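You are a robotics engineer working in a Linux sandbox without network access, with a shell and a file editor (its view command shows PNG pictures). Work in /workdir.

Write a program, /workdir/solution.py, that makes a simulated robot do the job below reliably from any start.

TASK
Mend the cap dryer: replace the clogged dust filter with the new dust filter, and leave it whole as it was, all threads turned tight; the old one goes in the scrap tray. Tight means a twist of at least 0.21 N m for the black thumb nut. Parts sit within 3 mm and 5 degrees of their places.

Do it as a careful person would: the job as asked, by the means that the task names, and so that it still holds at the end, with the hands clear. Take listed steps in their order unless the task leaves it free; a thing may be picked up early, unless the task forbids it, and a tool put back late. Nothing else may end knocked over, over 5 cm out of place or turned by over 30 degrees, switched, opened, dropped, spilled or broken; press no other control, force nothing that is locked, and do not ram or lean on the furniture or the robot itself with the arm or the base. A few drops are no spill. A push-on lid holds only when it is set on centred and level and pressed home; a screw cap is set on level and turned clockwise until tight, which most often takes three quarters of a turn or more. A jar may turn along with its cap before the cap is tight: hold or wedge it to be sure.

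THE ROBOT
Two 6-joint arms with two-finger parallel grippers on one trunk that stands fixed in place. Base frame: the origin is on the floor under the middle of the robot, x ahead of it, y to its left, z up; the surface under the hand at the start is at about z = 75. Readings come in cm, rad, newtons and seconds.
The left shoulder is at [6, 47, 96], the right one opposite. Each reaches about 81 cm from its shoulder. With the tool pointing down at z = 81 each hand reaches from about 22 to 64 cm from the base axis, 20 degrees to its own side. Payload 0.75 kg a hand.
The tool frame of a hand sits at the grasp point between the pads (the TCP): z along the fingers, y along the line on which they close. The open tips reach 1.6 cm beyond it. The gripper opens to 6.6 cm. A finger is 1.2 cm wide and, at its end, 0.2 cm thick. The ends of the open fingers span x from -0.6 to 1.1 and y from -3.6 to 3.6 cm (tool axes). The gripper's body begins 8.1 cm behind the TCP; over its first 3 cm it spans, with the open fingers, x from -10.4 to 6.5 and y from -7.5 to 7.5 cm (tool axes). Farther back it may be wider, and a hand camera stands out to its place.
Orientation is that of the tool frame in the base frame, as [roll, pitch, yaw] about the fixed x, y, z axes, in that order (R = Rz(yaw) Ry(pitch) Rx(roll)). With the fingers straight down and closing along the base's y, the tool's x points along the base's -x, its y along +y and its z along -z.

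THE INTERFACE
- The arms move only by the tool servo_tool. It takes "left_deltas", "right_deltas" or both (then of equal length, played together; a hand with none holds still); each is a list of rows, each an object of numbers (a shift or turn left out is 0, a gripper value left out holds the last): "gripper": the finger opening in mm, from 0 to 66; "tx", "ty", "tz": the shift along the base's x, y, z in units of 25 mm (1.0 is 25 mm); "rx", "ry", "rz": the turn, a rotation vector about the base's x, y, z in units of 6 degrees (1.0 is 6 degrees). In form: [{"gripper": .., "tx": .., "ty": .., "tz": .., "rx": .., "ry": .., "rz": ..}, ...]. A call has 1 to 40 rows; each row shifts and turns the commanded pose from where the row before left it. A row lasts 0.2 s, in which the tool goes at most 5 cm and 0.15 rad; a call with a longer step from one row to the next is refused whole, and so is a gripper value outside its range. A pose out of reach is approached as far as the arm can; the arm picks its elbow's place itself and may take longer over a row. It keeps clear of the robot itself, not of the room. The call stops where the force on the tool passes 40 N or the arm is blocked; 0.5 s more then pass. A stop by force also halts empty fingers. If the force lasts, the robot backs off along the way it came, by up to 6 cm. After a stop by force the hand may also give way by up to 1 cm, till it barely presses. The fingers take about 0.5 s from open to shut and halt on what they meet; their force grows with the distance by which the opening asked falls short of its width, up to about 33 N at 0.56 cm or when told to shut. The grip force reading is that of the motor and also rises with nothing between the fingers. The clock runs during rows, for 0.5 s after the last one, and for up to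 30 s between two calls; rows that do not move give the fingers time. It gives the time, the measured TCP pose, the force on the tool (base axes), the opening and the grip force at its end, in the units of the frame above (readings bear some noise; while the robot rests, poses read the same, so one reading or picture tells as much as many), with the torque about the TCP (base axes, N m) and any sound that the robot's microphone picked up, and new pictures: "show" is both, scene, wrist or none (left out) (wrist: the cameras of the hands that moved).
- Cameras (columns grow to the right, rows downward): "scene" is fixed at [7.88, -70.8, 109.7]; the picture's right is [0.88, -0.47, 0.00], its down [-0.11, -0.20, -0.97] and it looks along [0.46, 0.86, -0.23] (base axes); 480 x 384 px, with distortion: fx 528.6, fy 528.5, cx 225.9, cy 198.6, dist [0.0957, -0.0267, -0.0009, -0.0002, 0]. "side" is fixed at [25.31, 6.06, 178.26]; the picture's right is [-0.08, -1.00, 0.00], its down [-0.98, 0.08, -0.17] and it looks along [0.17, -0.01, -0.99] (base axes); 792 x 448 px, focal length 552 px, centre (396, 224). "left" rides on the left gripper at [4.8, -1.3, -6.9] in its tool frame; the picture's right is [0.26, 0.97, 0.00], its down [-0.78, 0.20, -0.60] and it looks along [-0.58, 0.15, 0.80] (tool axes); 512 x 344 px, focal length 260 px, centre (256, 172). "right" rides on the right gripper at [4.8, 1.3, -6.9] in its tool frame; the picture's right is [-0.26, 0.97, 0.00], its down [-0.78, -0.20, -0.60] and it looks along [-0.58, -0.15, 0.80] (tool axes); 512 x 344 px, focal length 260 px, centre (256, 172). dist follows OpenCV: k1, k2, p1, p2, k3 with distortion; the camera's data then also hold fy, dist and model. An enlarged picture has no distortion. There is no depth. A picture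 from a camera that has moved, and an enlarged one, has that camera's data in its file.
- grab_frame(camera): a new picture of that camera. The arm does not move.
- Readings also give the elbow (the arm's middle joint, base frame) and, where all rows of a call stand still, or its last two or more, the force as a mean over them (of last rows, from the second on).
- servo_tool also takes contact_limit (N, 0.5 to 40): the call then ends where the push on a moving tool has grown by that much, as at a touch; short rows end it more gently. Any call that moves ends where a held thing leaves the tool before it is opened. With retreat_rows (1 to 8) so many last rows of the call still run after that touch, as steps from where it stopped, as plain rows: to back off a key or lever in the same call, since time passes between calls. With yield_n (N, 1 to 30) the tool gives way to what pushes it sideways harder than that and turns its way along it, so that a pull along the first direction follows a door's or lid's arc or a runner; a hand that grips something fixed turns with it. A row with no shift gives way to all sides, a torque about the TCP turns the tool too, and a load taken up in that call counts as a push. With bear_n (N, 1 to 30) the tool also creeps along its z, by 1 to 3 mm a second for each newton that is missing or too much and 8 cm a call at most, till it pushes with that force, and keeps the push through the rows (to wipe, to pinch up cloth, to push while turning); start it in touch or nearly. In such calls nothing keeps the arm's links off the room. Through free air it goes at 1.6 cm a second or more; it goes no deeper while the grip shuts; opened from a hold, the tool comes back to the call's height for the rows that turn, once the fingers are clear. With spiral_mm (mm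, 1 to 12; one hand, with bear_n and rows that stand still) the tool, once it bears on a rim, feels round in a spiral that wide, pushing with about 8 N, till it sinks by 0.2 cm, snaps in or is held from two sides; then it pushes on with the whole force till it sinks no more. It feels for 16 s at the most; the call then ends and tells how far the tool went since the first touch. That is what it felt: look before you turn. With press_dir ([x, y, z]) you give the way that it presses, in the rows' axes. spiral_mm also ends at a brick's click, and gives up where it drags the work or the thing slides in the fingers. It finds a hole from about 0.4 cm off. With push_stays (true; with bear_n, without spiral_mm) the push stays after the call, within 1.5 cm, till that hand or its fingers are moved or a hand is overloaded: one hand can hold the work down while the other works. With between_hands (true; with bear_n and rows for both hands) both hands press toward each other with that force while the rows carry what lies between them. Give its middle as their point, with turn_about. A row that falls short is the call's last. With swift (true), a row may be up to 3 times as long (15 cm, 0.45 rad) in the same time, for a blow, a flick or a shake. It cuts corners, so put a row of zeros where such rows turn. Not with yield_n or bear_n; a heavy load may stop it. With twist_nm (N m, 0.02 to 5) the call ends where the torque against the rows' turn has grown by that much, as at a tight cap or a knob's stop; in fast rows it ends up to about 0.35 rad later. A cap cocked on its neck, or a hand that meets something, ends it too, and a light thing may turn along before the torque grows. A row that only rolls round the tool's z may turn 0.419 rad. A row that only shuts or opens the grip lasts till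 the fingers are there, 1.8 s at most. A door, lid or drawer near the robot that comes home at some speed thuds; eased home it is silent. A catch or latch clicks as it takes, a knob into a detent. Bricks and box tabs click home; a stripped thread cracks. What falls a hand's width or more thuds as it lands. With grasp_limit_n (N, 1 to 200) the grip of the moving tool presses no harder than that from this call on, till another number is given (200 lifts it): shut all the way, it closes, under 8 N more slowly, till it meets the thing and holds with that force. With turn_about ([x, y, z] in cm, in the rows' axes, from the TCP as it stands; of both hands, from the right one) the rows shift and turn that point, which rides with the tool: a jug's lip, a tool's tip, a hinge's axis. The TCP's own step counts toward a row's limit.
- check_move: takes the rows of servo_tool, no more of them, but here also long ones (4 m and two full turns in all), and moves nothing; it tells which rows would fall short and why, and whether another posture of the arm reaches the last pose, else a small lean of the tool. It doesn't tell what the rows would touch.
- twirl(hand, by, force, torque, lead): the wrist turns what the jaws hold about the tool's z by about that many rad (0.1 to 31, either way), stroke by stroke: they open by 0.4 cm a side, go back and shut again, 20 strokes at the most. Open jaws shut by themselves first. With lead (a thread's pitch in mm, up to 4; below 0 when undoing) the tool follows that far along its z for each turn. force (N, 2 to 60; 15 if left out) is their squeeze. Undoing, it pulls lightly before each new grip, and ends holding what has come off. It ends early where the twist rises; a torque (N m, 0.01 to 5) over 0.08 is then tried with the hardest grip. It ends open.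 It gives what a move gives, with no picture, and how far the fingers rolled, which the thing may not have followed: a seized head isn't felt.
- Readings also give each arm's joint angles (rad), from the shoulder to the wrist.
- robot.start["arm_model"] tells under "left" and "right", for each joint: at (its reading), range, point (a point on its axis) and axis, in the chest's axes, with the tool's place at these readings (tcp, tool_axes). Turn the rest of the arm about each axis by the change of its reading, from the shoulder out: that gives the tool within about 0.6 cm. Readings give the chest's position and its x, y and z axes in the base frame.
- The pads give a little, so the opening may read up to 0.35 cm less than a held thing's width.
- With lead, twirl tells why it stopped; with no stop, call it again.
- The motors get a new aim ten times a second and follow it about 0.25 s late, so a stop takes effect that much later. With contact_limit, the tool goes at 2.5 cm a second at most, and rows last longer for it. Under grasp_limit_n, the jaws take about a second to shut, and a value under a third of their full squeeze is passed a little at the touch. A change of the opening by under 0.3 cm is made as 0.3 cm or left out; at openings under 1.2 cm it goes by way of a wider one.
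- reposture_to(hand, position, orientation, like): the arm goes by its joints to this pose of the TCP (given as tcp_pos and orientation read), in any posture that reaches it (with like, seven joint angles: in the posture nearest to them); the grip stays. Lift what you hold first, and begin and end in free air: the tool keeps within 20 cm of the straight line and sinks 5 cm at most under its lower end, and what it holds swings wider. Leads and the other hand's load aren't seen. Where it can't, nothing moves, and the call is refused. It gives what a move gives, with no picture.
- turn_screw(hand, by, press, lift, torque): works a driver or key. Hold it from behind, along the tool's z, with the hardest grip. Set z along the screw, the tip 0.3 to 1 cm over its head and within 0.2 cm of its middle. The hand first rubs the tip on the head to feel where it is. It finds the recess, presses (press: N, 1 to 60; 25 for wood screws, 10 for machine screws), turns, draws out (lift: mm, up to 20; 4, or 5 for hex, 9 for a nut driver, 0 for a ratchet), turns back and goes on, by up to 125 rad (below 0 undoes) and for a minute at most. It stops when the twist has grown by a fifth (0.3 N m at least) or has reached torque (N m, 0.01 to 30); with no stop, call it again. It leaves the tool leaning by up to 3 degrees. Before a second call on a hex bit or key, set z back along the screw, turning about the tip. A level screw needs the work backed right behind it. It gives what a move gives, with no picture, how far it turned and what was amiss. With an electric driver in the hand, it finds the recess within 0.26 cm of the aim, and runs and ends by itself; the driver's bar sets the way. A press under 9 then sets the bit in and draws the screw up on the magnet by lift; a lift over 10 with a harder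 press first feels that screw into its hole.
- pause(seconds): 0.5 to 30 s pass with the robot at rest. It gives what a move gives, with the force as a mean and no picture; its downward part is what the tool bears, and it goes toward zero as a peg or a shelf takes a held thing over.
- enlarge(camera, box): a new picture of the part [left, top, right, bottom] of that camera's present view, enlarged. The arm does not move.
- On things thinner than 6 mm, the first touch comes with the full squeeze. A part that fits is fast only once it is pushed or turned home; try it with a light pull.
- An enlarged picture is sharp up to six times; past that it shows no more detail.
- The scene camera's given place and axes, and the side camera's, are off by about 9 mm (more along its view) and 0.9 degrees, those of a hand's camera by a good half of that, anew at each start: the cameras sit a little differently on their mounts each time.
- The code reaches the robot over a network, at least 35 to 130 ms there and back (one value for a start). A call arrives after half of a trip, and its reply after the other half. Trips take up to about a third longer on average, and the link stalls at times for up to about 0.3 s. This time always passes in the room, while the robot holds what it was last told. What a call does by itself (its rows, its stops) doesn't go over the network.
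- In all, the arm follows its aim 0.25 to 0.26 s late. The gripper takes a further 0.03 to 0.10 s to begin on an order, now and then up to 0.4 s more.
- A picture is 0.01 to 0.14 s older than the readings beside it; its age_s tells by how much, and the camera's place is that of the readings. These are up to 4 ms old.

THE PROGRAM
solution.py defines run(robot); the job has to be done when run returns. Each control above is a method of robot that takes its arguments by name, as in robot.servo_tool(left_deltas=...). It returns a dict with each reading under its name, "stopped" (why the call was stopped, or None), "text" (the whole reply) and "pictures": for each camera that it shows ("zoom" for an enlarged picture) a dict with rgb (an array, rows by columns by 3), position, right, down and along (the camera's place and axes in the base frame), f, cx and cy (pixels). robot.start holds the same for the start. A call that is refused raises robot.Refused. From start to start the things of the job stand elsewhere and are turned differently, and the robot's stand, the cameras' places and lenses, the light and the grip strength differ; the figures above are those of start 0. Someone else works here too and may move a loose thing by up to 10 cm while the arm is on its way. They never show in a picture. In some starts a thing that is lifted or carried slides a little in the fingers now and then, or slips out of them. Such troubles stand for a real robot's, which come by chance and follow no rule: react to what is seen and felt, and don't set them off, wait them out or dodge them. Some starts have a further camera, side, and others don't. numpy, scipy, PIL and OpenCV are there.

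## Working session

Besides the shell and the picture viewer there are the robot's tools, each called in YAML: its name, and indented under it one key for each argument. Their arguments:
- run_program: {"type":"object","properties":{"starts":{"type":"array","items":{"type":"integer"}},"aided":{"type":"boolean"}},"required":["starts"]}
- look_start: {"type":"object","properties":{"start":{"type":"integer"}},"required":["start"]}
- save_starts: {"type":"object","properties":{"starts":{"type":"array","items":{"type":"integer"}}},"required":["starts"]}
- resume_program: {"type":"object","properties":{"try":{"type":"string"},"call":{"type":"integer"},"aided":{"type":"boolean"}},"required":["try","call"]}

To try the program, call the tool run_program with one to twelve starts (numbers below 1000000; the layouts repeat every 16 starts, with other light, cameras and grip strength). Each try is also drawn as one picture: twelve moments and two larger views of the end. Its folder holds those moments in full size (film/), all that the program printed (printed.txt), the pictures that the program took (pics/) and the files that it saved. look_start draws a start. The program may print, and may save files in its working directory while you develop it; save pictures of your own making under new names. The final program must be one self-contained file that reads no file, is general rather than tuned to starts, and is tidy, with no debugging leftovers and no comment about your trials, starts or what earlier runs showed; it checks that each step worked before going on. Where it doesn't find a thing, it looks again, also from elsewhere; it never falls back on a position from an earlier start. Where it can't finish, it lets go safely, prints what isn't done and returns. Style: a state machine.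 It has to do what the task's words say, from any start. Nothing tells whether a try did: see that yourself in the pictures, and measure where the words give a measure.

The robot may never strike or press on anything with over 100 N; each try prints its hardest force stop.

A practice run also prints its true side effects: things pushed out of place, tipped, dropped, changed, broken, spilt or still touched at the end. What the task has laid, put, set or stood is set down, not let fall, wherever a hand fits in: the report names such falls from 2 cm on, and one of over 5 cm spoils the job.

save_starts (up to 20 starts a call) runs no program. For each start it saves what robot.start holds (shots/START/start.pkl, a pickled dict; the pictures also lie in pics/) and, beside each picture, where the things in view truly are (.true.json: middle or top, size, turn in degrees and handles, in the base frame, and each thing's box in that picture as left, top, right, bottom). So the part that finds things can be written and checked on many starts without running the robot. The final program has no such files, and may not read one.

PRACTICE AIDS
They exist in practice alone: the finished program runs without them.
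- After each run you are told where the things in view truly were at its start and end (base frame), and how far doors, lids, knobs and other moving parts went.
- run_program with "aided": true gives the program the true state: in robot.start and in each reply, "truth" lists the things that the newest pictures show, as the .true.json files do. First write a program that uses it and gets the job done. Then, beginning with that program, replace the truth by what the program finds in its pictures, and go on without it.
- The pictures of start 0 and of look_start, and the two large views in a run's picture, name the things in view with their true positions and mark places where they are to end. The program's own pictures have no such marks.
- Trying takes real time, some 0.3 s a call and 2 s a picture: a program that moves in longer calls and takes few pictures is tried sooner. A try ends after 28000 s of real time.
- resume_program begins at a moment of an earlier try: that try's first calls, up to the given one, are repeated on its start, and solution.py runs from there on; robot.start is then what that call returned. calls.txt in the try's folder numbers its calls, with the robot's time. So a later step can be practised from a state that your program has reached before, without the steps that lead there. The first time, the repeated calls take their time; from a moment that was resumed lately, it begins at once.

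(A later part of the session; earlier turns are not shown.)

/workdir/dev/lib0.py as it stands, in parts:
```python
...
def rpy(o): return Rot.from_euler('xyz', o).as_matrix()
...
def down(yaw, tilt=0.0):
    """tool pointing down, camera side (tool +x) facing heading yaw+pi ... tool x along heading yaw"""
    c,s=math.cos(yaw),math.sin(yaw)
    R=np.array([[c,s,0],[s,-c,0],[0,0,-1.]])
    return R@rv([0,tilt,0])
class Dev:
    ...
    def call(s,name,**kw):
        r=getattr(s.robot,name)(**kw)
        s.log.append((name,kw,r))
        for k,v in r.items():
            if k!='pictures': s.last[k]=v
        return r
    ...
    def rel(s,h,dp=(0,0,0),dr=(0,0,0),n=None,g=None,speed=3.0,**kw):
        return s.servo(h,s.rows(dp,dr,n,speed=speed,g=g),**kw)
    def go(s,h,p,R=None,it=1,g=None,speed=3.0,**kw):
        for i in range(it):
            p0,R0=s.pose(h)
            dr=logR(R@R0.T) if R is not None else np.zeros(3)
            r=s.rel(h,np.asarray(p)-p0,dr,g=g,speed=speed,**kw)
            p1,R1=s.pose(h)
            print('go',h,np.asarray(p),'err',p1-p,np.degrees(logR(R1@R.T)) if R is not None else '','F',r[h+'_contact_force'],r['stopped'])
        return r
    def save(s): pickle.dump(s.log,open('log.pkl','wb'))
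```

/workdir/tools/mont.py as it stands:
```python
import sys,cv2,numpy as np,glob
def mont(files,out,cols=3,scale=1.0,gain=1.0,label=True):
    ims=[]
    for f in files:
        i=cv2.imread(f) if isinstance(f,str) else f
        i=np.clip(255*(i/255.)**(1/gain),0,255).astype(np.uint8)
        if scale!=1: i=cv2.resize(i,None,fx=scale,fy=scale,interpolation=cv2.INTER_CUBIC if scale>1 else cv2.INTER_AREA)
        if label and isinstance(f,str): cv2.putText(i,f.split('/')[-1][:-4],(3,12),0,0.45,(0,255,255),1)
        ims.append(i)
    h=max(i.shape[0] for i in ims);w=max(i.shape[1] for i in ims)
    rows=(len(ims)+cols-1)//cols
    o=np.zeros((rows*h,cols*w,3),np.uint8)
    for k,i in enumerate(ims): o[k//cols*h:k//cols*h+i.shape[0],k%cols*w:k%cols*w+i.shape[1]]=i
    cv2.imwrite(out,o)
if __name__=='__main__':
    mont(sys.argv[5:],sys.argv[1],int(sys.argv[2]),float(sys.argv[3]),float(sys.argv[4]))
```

```bash
cd /workdir; cut -c1-260 runs/003_start7/printed.txt | head -70; python3 tools/mont.py v/a.png 2 1.3 1.3 runs/003_start7/pics/00[1-9]*.png runs/003_start7/pics/0[1-9]*.png 2>&1 | tail -1; ls runs/003_start7/pics
```

```text
[ 39.41  28.32 103.36]
t: 0.8
left_tcp_pos: [39.38, 28.29, 103.36]
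left_orientation: [3.137, -0.014, 3.138]
left_contact_force: [1.6, -0.9, 1.0]
left_mean force: [1.59, -0.86, 1.2]
left_moment: [0.12, 0.11, 0.01]
left_gripper_width: 6.61
left_finger_force: 0.1
left_joint angles: [0.51, 0.091, 0.0, 1.546, 0.002, 1.52, 0.506]
left_elbow: [13.5, 42.8, 125.3]
right_tcp_pos: [27.97, -7.31, 105.82]
right_orientation: [-3.126, -0.007, -3.138]
right_contact_force: [-1.1, -1.2, -1.3]
right_mean force: [-0.36, -0.82, -0.67]
right_moment: [0.15, 0.0, 0.05]
right_gripper_width: 6.61
right_finger_force: 0.0
right_joint angles: [1.066, 0.353, 0.0, 1.096, -0.002, 1.71, 1.063]
right_elbow: [13.7, -32.99, 122.09]
left joints allow a turn about the tool's z of: [3.491, -2.443]
chest position: [0.03, -0.02, 96.0]
chest axes: [[1.0, 0.0, 0.0], [0.0, 1.0, 0.0], [0.0, 0.0, 1.0]]
dict_keys(['stopped', 'text', 't', 'left_tcp_pos', 'left_orientation', 'left_contact_force', 'left_mean force', 'left_moment', 'left_gripper_width', 'left_finger_force', 'left_joint angles', 'left_elbow', 'right_tcp_pos', 'right_orientation', 'right_contact_fo
(0, 0, 0) [-0.03 -0.03 -0.01] [-0.23  0.12  0.  ] [1.1, -0.7, 1.4] [0.15, 0.09, 0.05] 1.6
(0, 0, 2) [-0.09  0.01  1.57] [ 0.12  0.52 -0.  ] [-3.9, 2.5, -5.3] [-0.03, -0.22, -0.01] 2.3
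(0, 0, 0) [-0.11  0.02  1.6 ] [ 0.12  0.52 -0.  ] [-4.1, 2.1, -5.3] [-0.03, -0.21, 0.01] 3.1
(0, 0, 0) [-0.1   0.01  1.62] [ 0.12  0.52 -0.  ] [-2.3, 1.4, -3.9] [-0.06, -0.24, 0.04] 3.9
(0.1, 0, 0) [-0.09  0.01  1.7 ] [0.  0.4 0. ] [-5.2, 2.4, -5.4] [-0.08, -0.26, 0.02] 4.6
(0.1, 0, 0) [ 0.   -0.06  1.88] [-0.11  0.23  0.  ] [-6.1, 2.4, -4.2] [-0.02, -0.17, -0.02] 5.5
(0.1, 0, 0) [ 0.07 -0.07  2.08] [-0.17  0.    0.  ] [-7.7, 3.8, -4.7] [-0.19, -0.23, 0.0] 6.2
(0.1, 0, 0) [ 0.17 -0.12  2.14] [-0.17 -0.11  0.  ] [-8.5, 4.0, -4.3] [-0.17, -0.19, 0.02] 7.0
(0.1, 0, 0) [ 0.19 -0.13  2.1 ] [-0.11  0.    0.  ] [-7.7, 4.0, -4.0] [-0.1, -0.05, 0.02] 7.8
(-0.1, 0, 0) [ 0.25 -0.13  2.08] [-0.11  0.    0.  ] [-5.8, 1.8, -2.6] [-0.16, -0.12, 0.04] 8.5
(-0.1, 0, 0) [ 0.25 -0.13  2.08] [-0.11  0.    0.  ] [-0.2, -0.3, 0.4] [-0.02, 0.12, 0.02] 9.3
(-0.1, 0, 0) [ 0.25 -0.13  2.07] [-0.11  0.    0.  ] [0.0, -0.3, 0.7] [-0.01, 0.14, 0.0] 10.1
(-0.1, 0, 0) [ 0.18 -0.11  2.01] [-0.06  0.11  0.  ] [5.2, -2.8, 4.0] [0.04, 0.23, -0.02] 10.8
(-0.1, 0, 0) [ 0.15 -0.09  1.97] [ 0.06  0.23 -0.  ] [6.7, -3.3, 3.8] [0.05, 0.23, -0.02] 11.6
(0, 0, -0.2) [ 0.11 -0.04  1.74] [ 0.12  0.29 -0.  ] [7.6, -3.7, 4.5] [0.1, 0.26, 0.01] 12.4
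(0, 0, -0.2) [ 0.12 -0.06  1.59] [0.   0.23 0.  ] [5.7, -3.1, 4.1] [0.07, 0.26, -0.01] 13.1
(0, 0, -0.2) [ 0.15 -0.07  1.46] [0.   0.23 0.  ] [6.4, -2.4, 4.2] [0.05, 0.26, -0.01] 13.9
(0, 0, -0.2) [ 0.17 -0.08  1.27] [0.   0.11 0.  ] [6.3, -3.3, 4.1] [0.08, 0.27, -0.02] 14.7
(0, 0, -0.2) [ 0.18 -0.09  1.15] [-0.06  0.    0.  ] [5.7, -3.7, 3.1] [0.1, 0.23, 0.04] 15.4
(0, 0, 0.2) [ 0.13 -0.14  1.13] [0.   0.11 0.  ] [4.2, -2.3, 2.0] [-0.09, -0.05, -0.02] 16.2
(0, 0, 0.2) [ 0.   -0.09  1.11] [ 0.12  0.4  -0.  ] [-3.1, 2.0, -5.0] [-0.14, -0.19, 0.01] 17.0
(0, 0, 0.2) [-0.06 -0.05  1.16] [ 0.17  0.63 -0.  ] [-2.5, 2.3, -5.2] [-0.19, -0.2, -0.01] 17.8
(0, 0, 0.2) [-0.02 -0.04  1.35] [ 0.23  0.51 -0.  ] [-3.6, 2.2, -6.2] [-0.18, -0.19, -0.02] 18.6
(0, 0, 0.2) [-0.02 -0.06  1.61] [ 0.23  0.51 -0.  ] [-4.2, 1.7, -5.0] [-0.16, -0.19, 0.03] 19.3
(0, 0.2, 0) [ 0.03 -0.01  1.66] [ 0.23  0.4  -0.  ] [1.7, -1.2, -0.9] [-0.04, -0.01, 0.05] 20.1
(0, 0.2, 0) [0.15 0.2  1.69] [ 0.23  0.4  -0.  ] [0.1, -1.4, -2.9] [-0.13, -0.23, 0.03] 20.9
(0, 0.2, 0) [0.21 0.32 1.69] [ 0.12  0.4  -0.  ] [5.1, -3.1, -0.3] [-0.14, -0.1, 0.05] 21.6
(0, -0.2, 0) [0.21 0.33 1.69] [ 0.12  0.4  -0.  ] [5.1, -2.0, 1.5] [-0.05, 0.05, 0.02] 22.4
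(0, -0.2, 0) [0.15 0.22 1.7 ] [ 0.23  0.4  -0.  ] [0.3, 0.9, -3.7] [-0.13, -0.2, 0.02] 23.1
(0, -0.2, 0) [0.1  0.13 1.72] [ 0.23  0.4  -0.  ] [-1.7, 1.4, -2.7] [-0.07, -0.05, -0.02] 23.9
(0, -0.2, 0) [ 0.   -0.07  1.72] [ 0.23  0.4  -0.  ] [-3.5, 1.9, -4.1] [-0.12, -0.1, 0.0] 24.7
(5, 0, 0) [ 4.81 -0.22  1.97] [-0.06  0.11  0.12] [-9.1, 4.1, -4.6] [-0.15, -0.17, 0.02] 25.7
(-5, 0, 0) [ 0.36 -0.41  1.57] [ 0.29  0.63 -0.12] [9.5, -5.4, 3.3] [0.11, 0.22, 0.01] 26.6
(0, 5, 0) [0.21 4.53 1.93] [0.12 0.74 0.23] [10.0, -4.7, 3.2] [0.04, 0.22, 0.02] 27.6
(0, -5, 0) [ 0.   -0.3   2.08] [-0.12 -0.11 -0.17] [-7.0, 4.5, -5.0] [-0.13, -0.22, -0.06] 28.6
(0, 0, -5) [ 0.09 -0.33 -2.46] [-0.29 -0.46 -0.11] [0.8, -0.4, 4.9] [0.04, 0.12, 0.0] 29.5
(0, 0, 5) [-0.05 -0.27  1.36] [ 0.4   0.69 -0.12] [-0.9, -0.4, -4.3] [-0.15, -0.15, 0.06] 30.5
{'stopped': None, 'text': 'left hand would fall short: row 2, 3 (row 2: the arm is stretched; short by 13.6 cm and 0.0 rad; no clear posture reaches the last pose from here)', 'left hand would fall short': 'row 2, 3 (row 2: the arm is stretched; short by 13.6 
go left [ 48  15 100] err [-0.08  0.42  0.2 ] [ 0.18 -0.06 -0.39] F [-7.2, 7.2, -1.8] None
go left [ 48  15 100] err [0.08 0.02 0.13] [-0.23 -0.29  0.19] F [-6.7, 8.1, -1.4] None
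taken
TypeError: unsupported operand type(s) for /: 'NoneType' and 'float'
000_left.json
000_left.png
000_right.json
000_right.png
000_scene.json
000_scene.png
000_side.json
000_side.png
048_left.json
048_left.png
049_zoom.json
049_zoom.png
050_zoom.json
050_zoom.png
051_zoom.json
051_zoom.png
```

```bash
cd /workdir; python3 tools/mont.py v/a.png 2 1.3 1.3 runs/003_start7/pics/0[1-9]*.png; cat runs/003_start7/pics/049_zoom.json; tail -3 runs/003_start7/calls.txt; ls runs/003_start7
```

```text
{"position": [40.5, 13.83, 103.94], "right": [-0.2261, 0.9654, -0.1304], "down": [0.3884, 0.2121, 0.8967], "along": [0.8934, 0.1521, -0.4228], "f": 520.3, "cx": 512.0, "cy": 144.0, "age_s": 0.114}43 33.2 s enlarge
44 33.3 s enlarge
45 33.4 s enlarge
calls.txt
film
film.png
log.pkl
pics
printed.txt
solution.py
```

View /workdir/v/a.png

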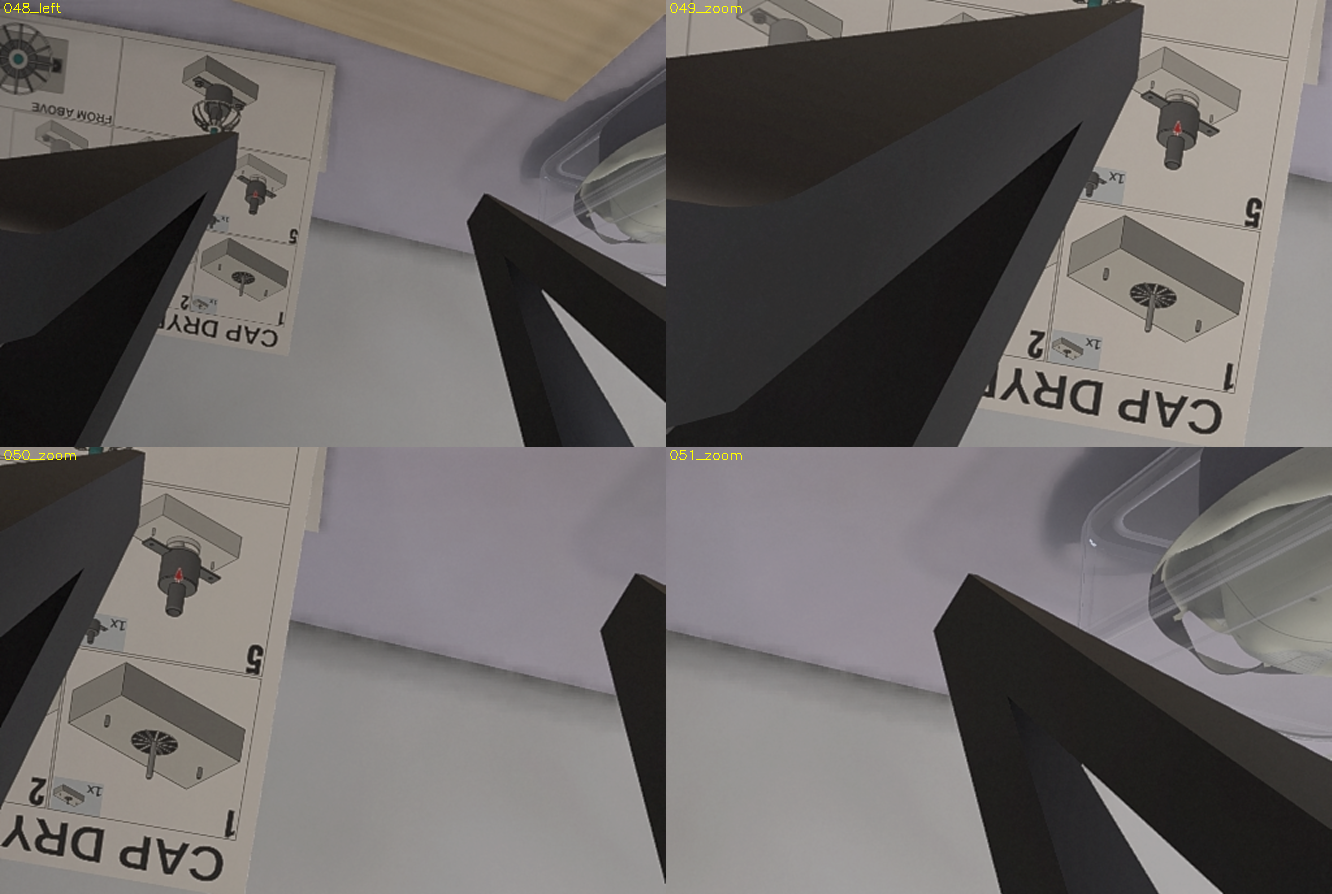

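```bash
cd /workdir; cat > solution.py <<'E'
import sys; sys.path.insert(0,'/workdir/dev')
from lib0 import *
def run(robot):
    d=Dev(robot); h='left'
    T={t['name']:t for t in robot.start['truth']}
    c=np.array(T['dryer base']['centre'])
    d.go('right',(30,-30,108),down(np.pi))
    for g in (66,45,30,20,10,0):
        d.rel(h,g=g,n=4,show='wrist')
    d.rel(h,g=66,n=3)
    k=0
    for (dx,dy,z,yaw,tilt) in [(-8,0,104,180,0),(0,0,102,180,0.3),(-8,8,104,135,0),(0,12,104,90,0),(8,8,104,45,0),(-10,0,100,180,0),(-8,14,96,120,0),(-14,0,95,180,-.2),(0,16,92,90,-.2),(-12,12,90,135,-.3)]:
        d.go(h,(c[0]+dx,c[1]+dy,z),down(np.radians(yaw),tilt),it=1)
        d.rel(h,n=2,g=20,show='wrist')
    d.go(h,(30,25,100),down(np.pi))
    d.save()
E
```

```text
(no output)
```

run_program:
  starts: [7]
  aided: true

```text
start 7: the program ran to its end; ended at 49 s after 29 calls; force stops 0; side effects: none; picture: runs/004_start7/film.png
truly, at the start (base frame, cm): dryer base middle [36.8, 8.6, 81.5], turned -94.0 degrees; dust filter middle [35.6, 27.6, 77.0], turned -3.0 degrees; air hood middle [36.8, 8.6, 88.0], turned -94.0 degrees; dome cage middle [36.8, 8.6, 93.1], turned -94.0 degrees; black thumb nut middle [37.4, 16.8, 82.5], turned -94.0 degrees; black thumb nut middle [36.2, 0.4, 82.5], turned -94.0 degrees; dryer scrap top [53.6, -20.1, 76.2], turned -90.0 degrees; box lid middle [56.3, 50.8, 85.0], turned -88.0 degrees; baseball cap middle [59.4, 50.4, 82.4], its own corners [[46.5, 58.4, 78.8], [46.5, 44.1, 77.7], [67.3, 43.0, 81.0], [67.0, 56.6, 83.2]], 71% lying open; cap dryer board middle [43.5, 4.4, 75.4], turned -90.0 degrees; baseball cap middle [57.2, 51.4, 79.9], its own corners [[42.3, 58.0, 76.5], [43.3, 43.0, 76.3],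 [64.3, 43.8, 76.5], [70.0, 60.7, 81.2]], 68% lying open; storage box middle [56.3, 50.8, 80.0], turned -88.0 degrees; scrap tray middle [53.6, -20.1, 77.0], turned -90.0 degrees
truly, at the end (base frame, cm): dryer base middle [36.8, 8.6, 81.5], turned -94.0 degrees; dust filter middle [35.6, 27.6, 77.0], turned -3.0 degrees; air hood middle [36.8, 8.6, 88.0], turned -94.0 degrees; dome cage middle [36.8, 8.6, 93.1], turned -94.0 degrees; black thumb nut middle [37.4, 16.8, 82.5], turned -94.0 degrees; black thumb nut middle [36.2, 0.4, 82.5], turned -94.0 degrees; dryer scrap top [53.6, -20.1, 76.2], turned -90.0 degrees; cap dryer board middle [43.5, 4.4, 75.4], turned -90.0 degrees; box lid middle [56.3, 50.8, 85.0], turned -88.0 degrees; scrap tray middle [53.6, -20.1, 77.0], turned -90.0 degrees; cap brush middle [50.9, -42.8, 76.6], turned -62.0 degrees; baseball cap middle [59.4, 50.4, 82.4], its own corners [[46.5, 58.4, 78.8], [46.5, 44.1, 77.7], [67.3, 43.0, 81.0], [67.0, 56.6, 83.2]], 71% lying open; baseball cap middle [57.2, 51.4, 79.9], its own corners [[42.3, 58.0, 76.5], [43.3, 43.0, 76.3], [64.3, 43.8, 76.5], [70.0, 60.7, 81.2]], 68% lying open; storage box middle [56.3, 50.8, 80.0], turned -88.0 degrees
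go right [ 30 -30 108] err [0.19 0.07 0.41] [ 0.21  0.23 -0.09] F [6.9, 5.5, 3.3] None
go left [ 28.8   8.6 104. ] err [-0.32  0.23  0.09] [ 0.32 -0.4  -0.09] F [-6.4, 9.6, -4.9] None
go left [ 36.8   8.6 102. ] err [0.41 0.08 0.07] [-0.03 -0.17  0.9 ] F [-10.3, 11.9, -5.2] None
go left [ 28.8  16.6 104. ] err [ 0.3  -0.14 -0.44] [ 0.34  1.36 -0.18] F [6.6, -8.3, 2.9] None
go left [ 36.8  20.6 104. ] err [-0.51  0.12  0.19] [-0.86  0.66  0.01] F [-7.5, 6.5, -5.4] None
go left [ 44.8  16.6 104. ] err [-0.06  0.05 -0.1 ] [-0.38  1.08 -0.08] F [-12.1, 8.4, -5.8] None
go left [ 26.8   8.6 100. ] err [ 0.33 -0.16 -0.6 ] [ 2.67  1.02 -0.34] F [6.9, -12.3, 1.9] None
go left [28.8 22.6 96. ] err [0.   0.04 0.64] [-0.61  2.07  0.27] F [6.2, -7.1, 0.7] None
go left [22.8  8.6 95. ] err [-0.38  0.34  0.06] [ 1.26 -0.86 -0.23] F [-2.3, 8.6, -1.5] None
go left [36.8 24.6 92. ] err [-0.14 -0.19  0.13] [0.17 1.05 0.32] F [-7.7, 4.2, -1.5] None
go left [24.8 20.6 90. ] err [ 0.21 -0.05  0.08] [ 0.81 -0.17  0.03] F [4.7, -5.7, -0.5] None
go left [ 30  25 100] err [-0.03  0.02  0.01] [ 0.49 -0.8  -0.32] F [-5.1, 4.4, -3.0] None
```

```bash
cd /workdir; cat > dev/geo0.py <<'E'
import numpy as np, cv2
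def camR(p): return np.array([p['right'],p['down'],p['along']])
def proj(p,X):
    Xc=(np.asarray(X,float)-p['position'])@camR(p).T
    return np.stack([p['f']*Xc[...,0]/Xc[...,2]+p['cx'],p['f']*Xc[...,1]/Xc[...,2]+p['cy']],-1),Xc[...,2]
def circ(c,r,n=48):
    a=np.linspace(0,2*np.pi,n+1); return np.c_[c[0]+r*np.cos(a),c[1]+r*np.sin(a),np.full(n+1,c[2])]
def rect(a,b,z): return np.array([[a,b,z],[-a,b,z],[-a,-b,z],[a,-b,z],[a,b,z]])
def draw(im,p,X,col=(0,255,0),s=1):
    u,z=proj(p,X)
    for i in range(len(u)-1):
        if z[i]>0.5 and z[i+1]>0.5 and np.abs(u[i:i+2]).max()<5000: cv2.line(im,tuple(np.int32(u[i]*s*16)),tuple(np.int32(u[i+1]*s*16)),col,1,cv2.LINE_AA,4)
def place(X,c,yaw):
    a=np.radians(yaw);R=np.array([[np.cos(a),-np.sin(a),0],[np.sin(a),np.cos(a),0],[0,0,1]])
    return X@R.T+c
def bright(rgb,g=1.4): return np.ascontiguousarray(np.clip(255*(rgb[...,::-1]/255.)**(1/g),0,255).astype(np.uint8))
E
cat > /tmp/a.py <<'E'
import sys; sys.path[:0]=['/workdir/dev','/workdir/tools']
from geo0 import *; from mont import mont; import pickle
L=pickle.load(open('runs/004_start7/log.pkl','rb'))
ims=[]
for n,kw,r in L[1:]:
    if 'left' in r.get('pictures',{}):
        p=r['pictures']['left']; im=bright(p['rgb'])
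        for X in [rect(10.5,5.75,5.5),rect(10.5,5.75,0),circ((0,0,13.4),7.7),circ((8.2,0,7.4),1.4),circ((-8.2,0,7.4),1.4),circ((0,0,21.2),1)]:
            draw(im,p,place(X,(36.8,8.6,75.8),-94))
        draw(im,p,circ((35.6,27.6,77),3.6))
        ims.append(im)
mont(ims[:6],'v/a.png',3); mont(ims[6:],'v/b.png',3)
E
python3 /tmp/a.py
```

```text
(no output)
```

View /workdir/v/a.png

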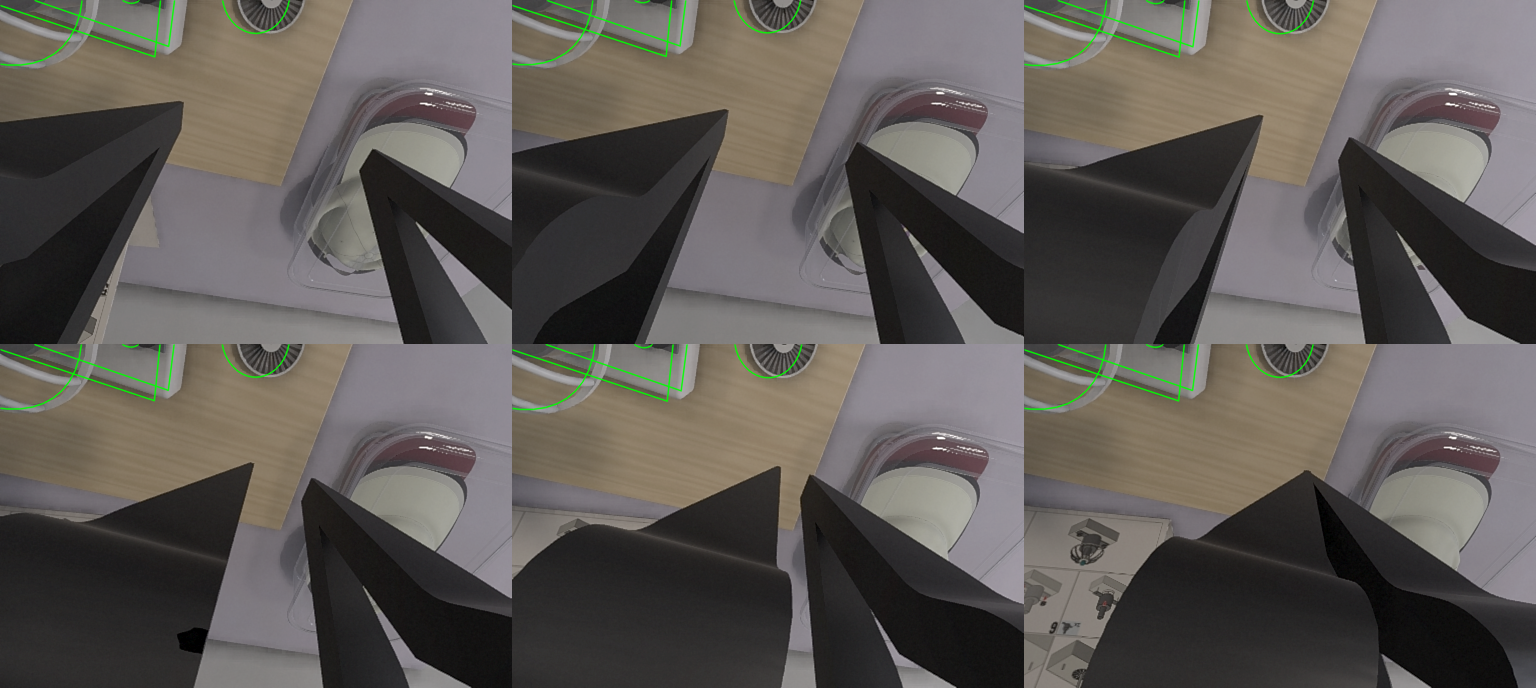

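View /workdir/v/b.png

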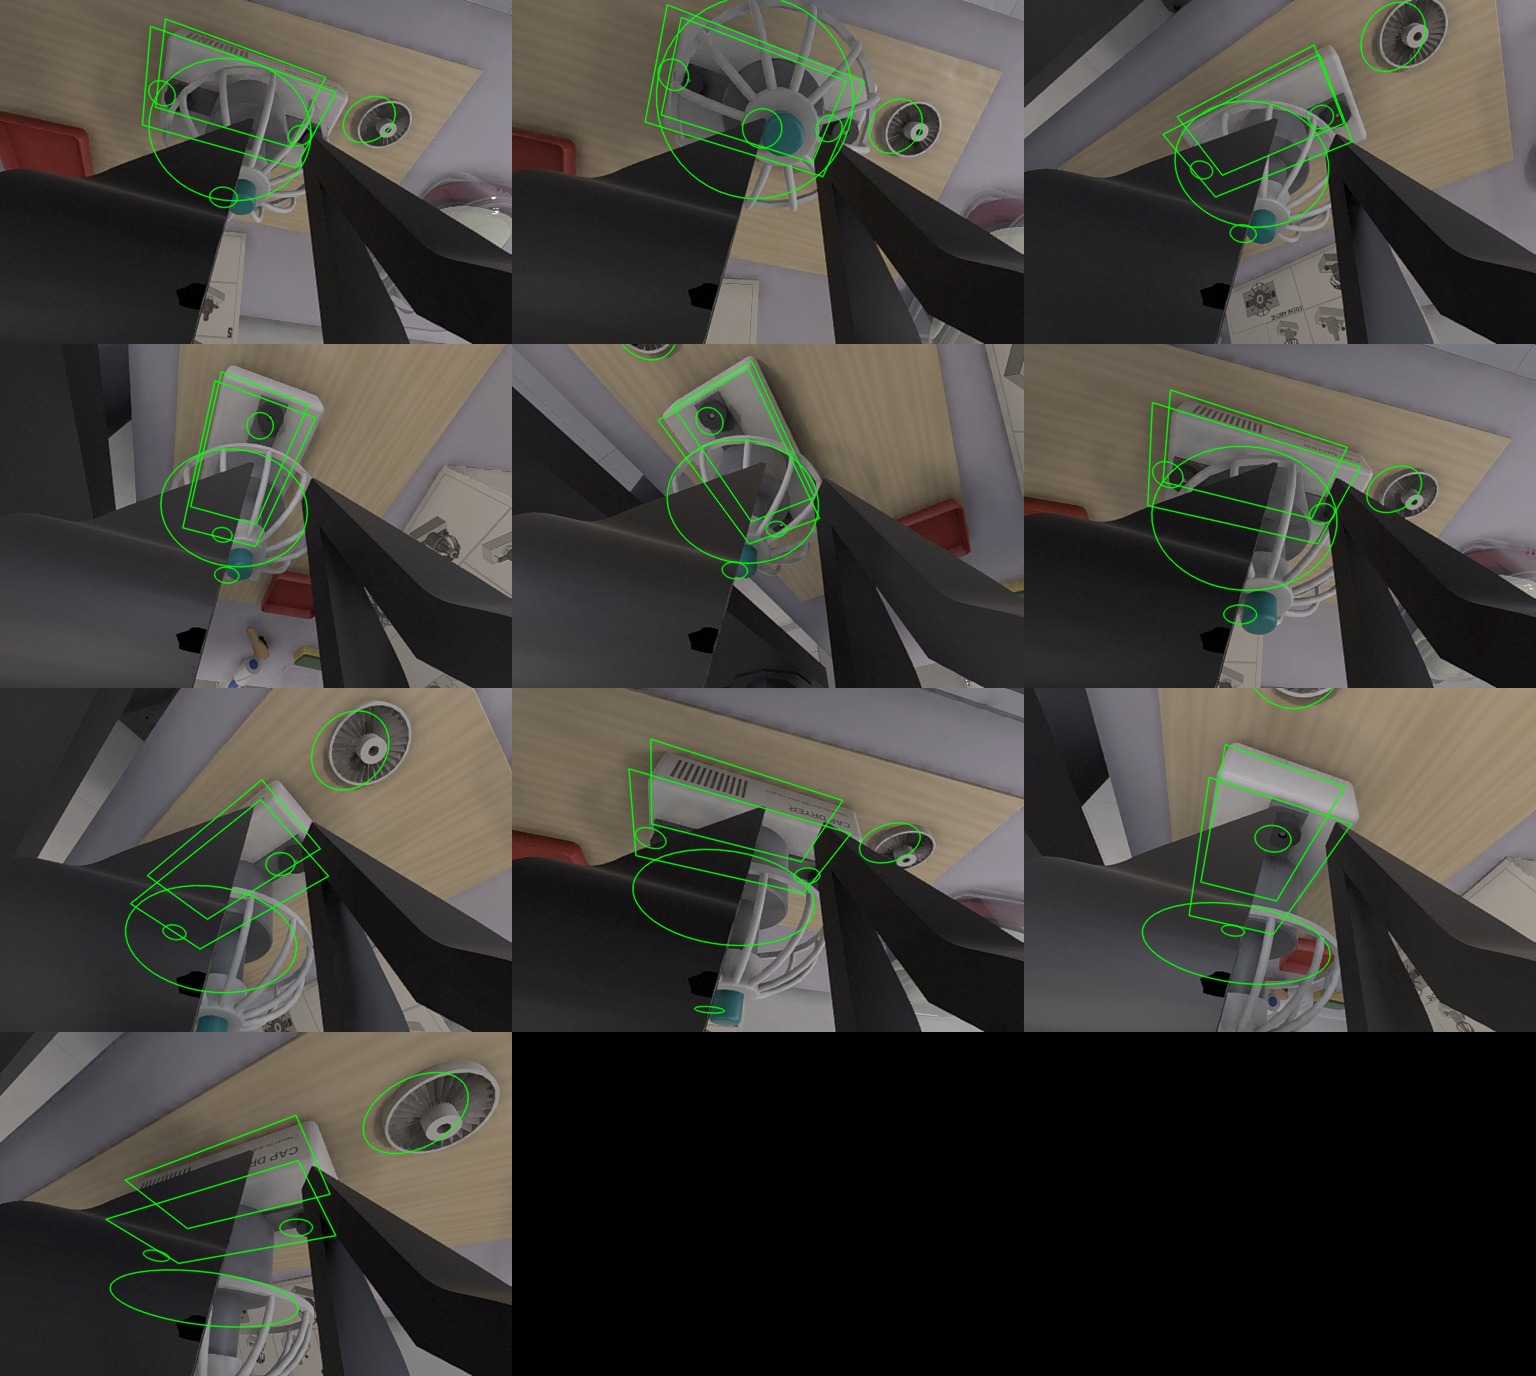

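```bash
cd /workdir; cat > /tmp/a.py <<'E'
import sys; sys.path[:0]=['/workdir/dev','/workdir/tools']
from geo0 import *; from lib0 import *; from mont import mont; import pickle
ims=[]
for s in range(16):
    d=pickle.load(open(f'shots/{s}/start.pkl','rb'))
    o=[]
    for h in ('left','right'):
        p=d['pictures'][h]; R=rpy(d[h+'_orientation']); t=np.array(d[h+'_tcp_pos'])
        o.append(f"{R.T@(p['position']-t)} {np.round(R.T@p['along'],3).tolist()} {np.round(R.T@p['right'],3).tolist()}")
        im=bright(p['rgb'])
        for y in (-3.3,3.3):
            draw(im,p,np.array([[-.6,y,-3],[-.6,y,1.6],[.6,y,1.6],[.6,y,-3]])@R.T+t)
        if s<6: ims.append(im)
    print(s,*o)
mont(ims,'v/a.png',4,0.9)
E
python3 /tmp/a.py
cat > solution.py <<'E'
import sys; sys.path.insert(0,'/workdir/dev')
from lib0 import *
from geo0 import *
def zoom_at(d,cam,P,rad):
    p=d.robot.start['pictures'][cam]
    u,z=proj(p,np.array(P)); r=p['f']*rad/z
    H,W=p['rgb'].shape[:2]
    return d.call('enlarge',camera=cam,box=[int(max(0,u[0]-r*W/H)),int(max(0,u[1]-r)),int(min(W,u[0]+r*W/H)),int(min(H,u[1]+r))])
def run(robot):
    sys.stdout=open('log.txt','w')
    d=Dev(robot); h='right'
    d.go('left',(30,35,100),down(np.pi))
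    for yaw in (152,62,242):
        d.go(h,(33,-24,86),down(np.radians(yaw)),g=66,it=2)
        zoom_at(d,'scene',(33,-24,95),14)
        d.rel(h,g=28,n=4)
        zoom_at(d,'scene',(33,-24,90),7)
    d.go(h,(33,-24,100),down(np.pi),g=66)
    d.save()
E
```

```text
0 [ 4.72 -1.37 -7.01] [-0.576, 0.152, 0.803] [0.256, 0.967, 0.0] [ 4.78  1.28 -7.04] [-0.577, -0.153, 0.802] [-0.255, 0.967, 0.002]
1 [ 4.73 -1.2  -6.96] [-0.578, 0.154, 0.802] [0.256, 0.967, -0.001] [ 4.52  1.18 -6.69] [-0.578, -0.152, 0.802] [-0.256, 0.967, -0.001]
2 [ 4.84 -1.32 -7.  ] [-0.575, 0.153, 0.804] [0.256, 0.967, 0.0] [ 4.79  1.26 -7.02] [-0.576, -0.153, 0.803] [-0.256, 0.967, 0.001]
3 [ 4.69 -1.29 -7.01] [-0.577, 0.151, 0.803] [0.256, 0.967, 0.002] [ 4.79  1.24 -7.02] [-0.577, -0.154, 0.803] [-0.255, 0.967, 0.002]
4 [ 4.83 -1.18 -6.99] [-0.575, 0.155, 0.803] [0.257, 0.966, -0.003] [ 4.79  1.3  -7.04] [-0.576, -0.151, 0.803] [-0.256, 0.967, -0.002]
5 [ 4.71 -1.23 -6.98] [-0.576, 0.152, 0.803] [0.255, 0.967, -0.0] [ 4.77  1.26 -7.  ] [-0.577, -0.154, 0.802] [-0.256, 0.967, 0.001]
6 [ 4.75 -1.17 -6.99] [-0.576, 0.153, 0.803] [0.255, 0.967, -0.001] [ 4.71  1.23 -6.93] [-0.576, -0.154, 0.803] [-0.257, 0.966, 0.001]
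7 [ 4.83 -1.2  -6.99] [-0.577, 0.152, 0.802] [0.257, 0.967, 0.002] [ 4.78  1.26 -6.98] [-0.578, -0.154, 0.801] [-0.257, 0.967, 0.0]
8 [ 4.85 -1.31 -6.94] [-0.577, 0.153, 0.802] [0.257, 0.966, 0.0] [ 4.78  1.27 -7.  ] [-0.577, -0.153, 0.803] [-0.257, 0.966, -0.0]
9 [ 4.83 -1.31 -6.95] [-0.576, 0.153, 0.803] [0.257, 0.967, 0.0] [ 4.78  1.26 -6.99] [-0.577, -0.153, 0.802] [-0.255, 0.967, 0.001]
10 [ 4.68 -1.26 -6.97] [-0.579, 0.153, 0.801] [0.256, 0.967, 0.0] [ 4.75  1.26 -7.04] [-0.578, -0.154, 0.801] [-0.257, 0.966, 0.0]
11 [ 4.65 -1.24 -6.92] [-0.577, 0.153, 0.802] [0.255, 0.967, -0.0] [ 4.78  1.26 -7.04] [-0.576, -0.154, 0.803] [-0.257, 0.966, 0.001]
12 [ 4.77 -1.34 -6.96] [-0.577, 0.154, 0.802] [0.256, 0.967, -0.001] [ 4.81  1.27 -7.02] [-0.577, -0.151, 0.802] [-0.255, 0.967, -0.001]
13 [ 4.7  -1.28 -6.98] [-0.576, 0.152, 0.804] [0.256, 0.967, 0.0] [ 4.8   1.21 -7.01] [-0.577, -0.153, 0.802] [-0.256, 0.967, -0.0]
14 [ 4.83 -1.15 -6.99] [-0.577, 0.154, 0.802] [0.258, 0.966, 0.0] [ 4.75  1.27 -7.02] [-0.577, -0.152, 0.803] [-0.255, 0.967, -0.0]
15 [ 4.73 -1.2  -6.98] [-0.577, 0.153, 0.802] [0.256, 0.967, 0.0] [ 4.76  1.23 -7.03] [-0.577, -0.153, 0.803] [-0.257, 0.967, 0.0]
```

View /workdir/v/a.png

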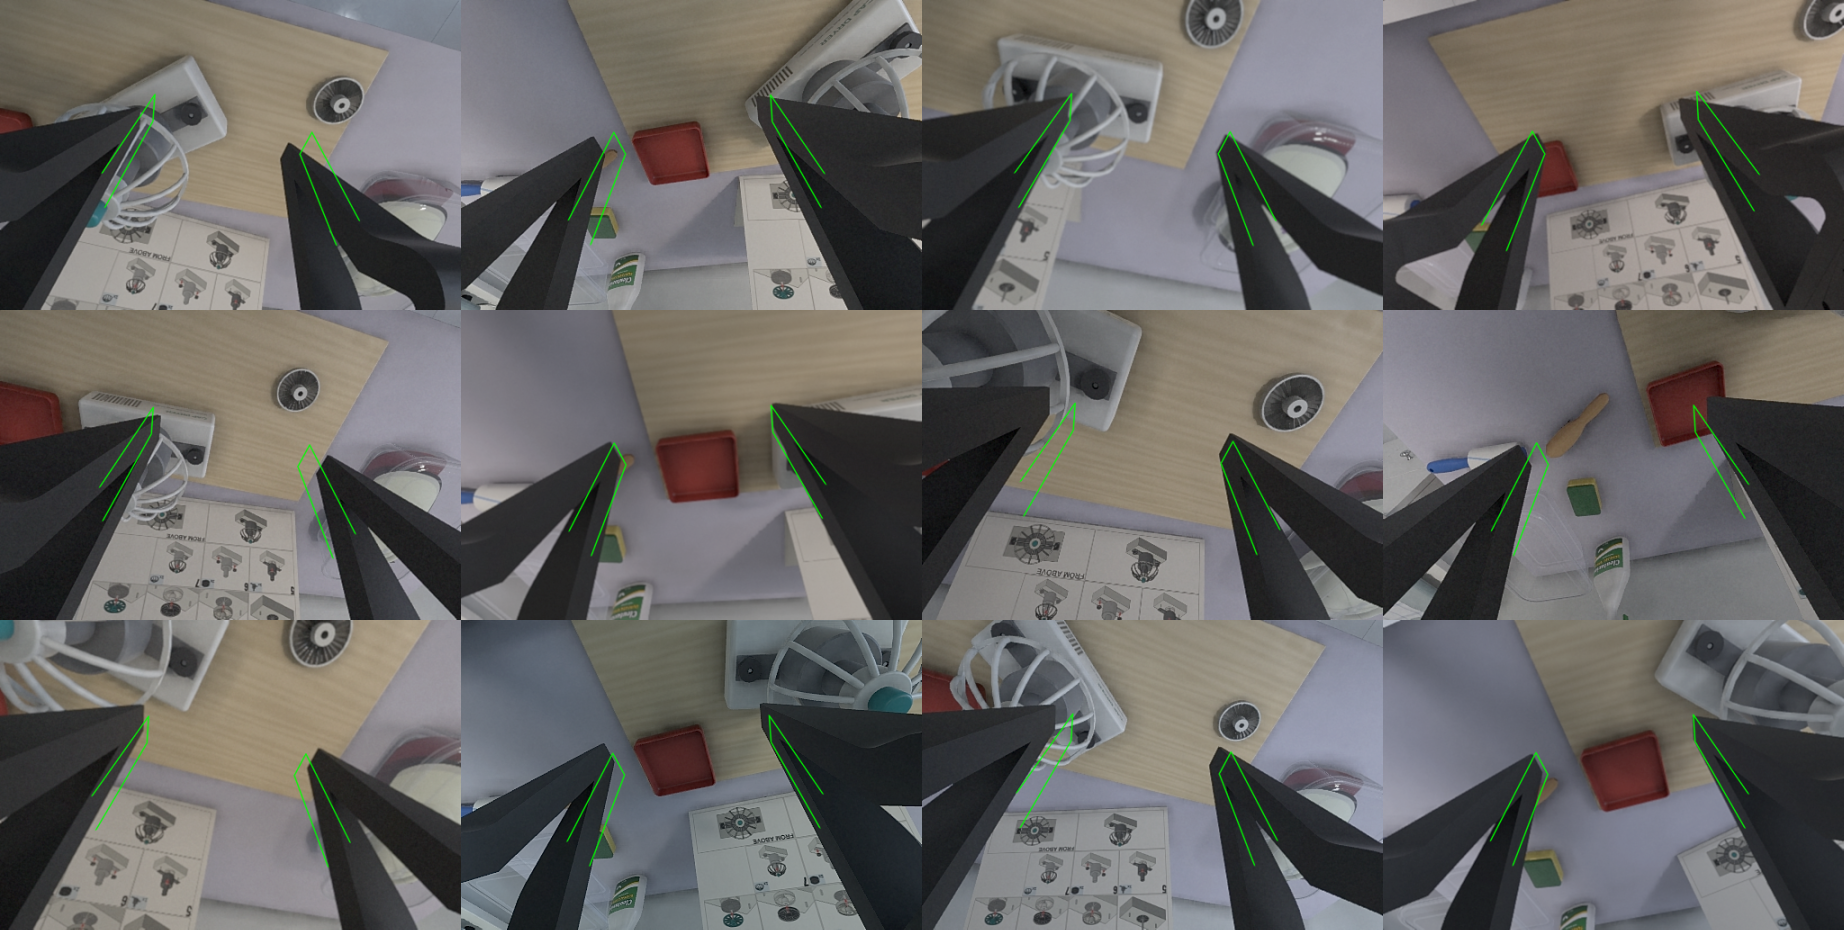

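run_program:
  starts: [0]

```text
start 0: the program ran to its end; ended at 21 s after 17 calls; force stops 0; side effects: none; picture: runs/005_start0/film.png
truly, at the start (base frame, cm): dryer base middle [44.8, 5.8, 81.5], turned -51.0 degrees; dust filter middle [35.2, 32.6, 77.0], turned 12.0 degrees; air hood middle [44.8, 5.8, 88.0], turned -51.0 degrees; dome cage middle [44.8, 5.8, 93.1], turned -51.0 degrees; black thumb nut middle [39.6, 12.2, 82.5], turned -51.0 degrees; black thumb nut middle [50.0, -0.5, 82.5], turned -51.0 degrees; dryer scrap top [55.1, -19.8, 76.2], turned -90.0 degrees; cap dryer board middle [45.0, 4.7, 75.4], turned -90.0 degrees; scrap tray middle [55.1, -19.8, 77.0], turned -90.0 degrees
truly, at the end (base frame, cm): dryer base middle [44.8, 5.8, 81.5], turned -51.0 degrees; dust filter middle [35.2, 32.6, 77.0], turned 12.0 degrees; air hood middle [44.8, 5.8, 88.0], turned -51.0 degrees; dome cage middle [44.8, 5.8, 93.1], turned -51.0 degrees; black thumb nut middle [39.6, 12.2, 82.5], turned -51.0 degrees; black thumb nut middle [50.0, -0.5, 82.5], turned -51.0 degrees; dryer scrap top [55.1, -19.8, 76.2], turned -90.0 degrees; scrap tray middle [55.1, -19.8, 77.0], turned -90.0 degrees; cap brush middle [55.9, -37.8, 76.6], turned -62.0 degrees; cap dryer board middle [45.0, 4.7, 75.4], turned -90.0 degrees; box lid middle [61.3, 55.8, 85.0], turned -88.0 degrees; baseball cap middle [62.2, 56.4, 79.9], its own corners [[47.3, 63.0, 76.5], [48.3, 48.0, 76.3], [69.3, 48.8, 76.5], [75.0, 65.7, 81.2]], 68% lying open; baseball cap middle [64.4, 55.5, 82.4], its own corners [[51.5, 63.4, 78.8], [51.5, 49.1, 77.7], [72.3, 48.0, 81.0], [72.0, 61.6, 83.2]], 71% lying open; baseball cap middle [61.9, 56.4, 79.6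], its own corners [[48.3, 63.6, 75.6], [48.9, 48.2, 75.6], [69.7, 50.3, 76.4], [69.8, 63.9, 76.6]], 70% lying open; storage box middle [61.3, 55.8, 80.0], turned -88.0 degrees
truly, parts that move: lint roller roll turns from 0 (shut) to 360 (open) degrees: 0 at the start, 0 to 0 on the way, 0 at the end
```

```bash
cd /workdir; python3 tools/mont.py v/a.png 3 1.3 1.8 runs/005_start0/pics/*zoom*.png; cat runs/005_start0/log.txt
```

```text
go left [ 30  35 100] err [ 0.   -0.17  0.29] [-0.03  0.52 -0.09] F [7.2, -3.8, 3.6] None
go right [ 33 -24  86] err [-0.21 -0.13  0.64] [ 0.12 -0.84  0.52] F [-0.3, 1.6, 3.6] None
go right [ 33 -24  86] err [-0.34 -0.27 -0.31] [-0.38  0.33 -0.39] F [-4.6, -3.0, 1.8] None
go right [ 33 -24  86] err [ 0.17  0.   -0.07] [-0.86  0.22  0.28] F [-2.6, -2.4, 0.4] None
go right [ 33 -24  86] err [ 0.31  0.15 -0.07] [-0.53 -0.14 -0.29] F [4.0, 3.0, 0.6] None
go right [ 33 -24  86] err [ 0.26  0.17 -0.09] [  0.23   0.24 163.49] F [1.9, 2.7, -2.2] None
go right [ 33 -24  86] err [ 0.28  0.14 -0.09] [  0.57  -0.01 162.92] F [1.9, 1.9, -0.1] None
go right [ 33 -24 100] err [ 0.22 -0.05 -0.87] [-1.17  2.53 -0.58] F [0.4, 1.1, -5.3] None
```

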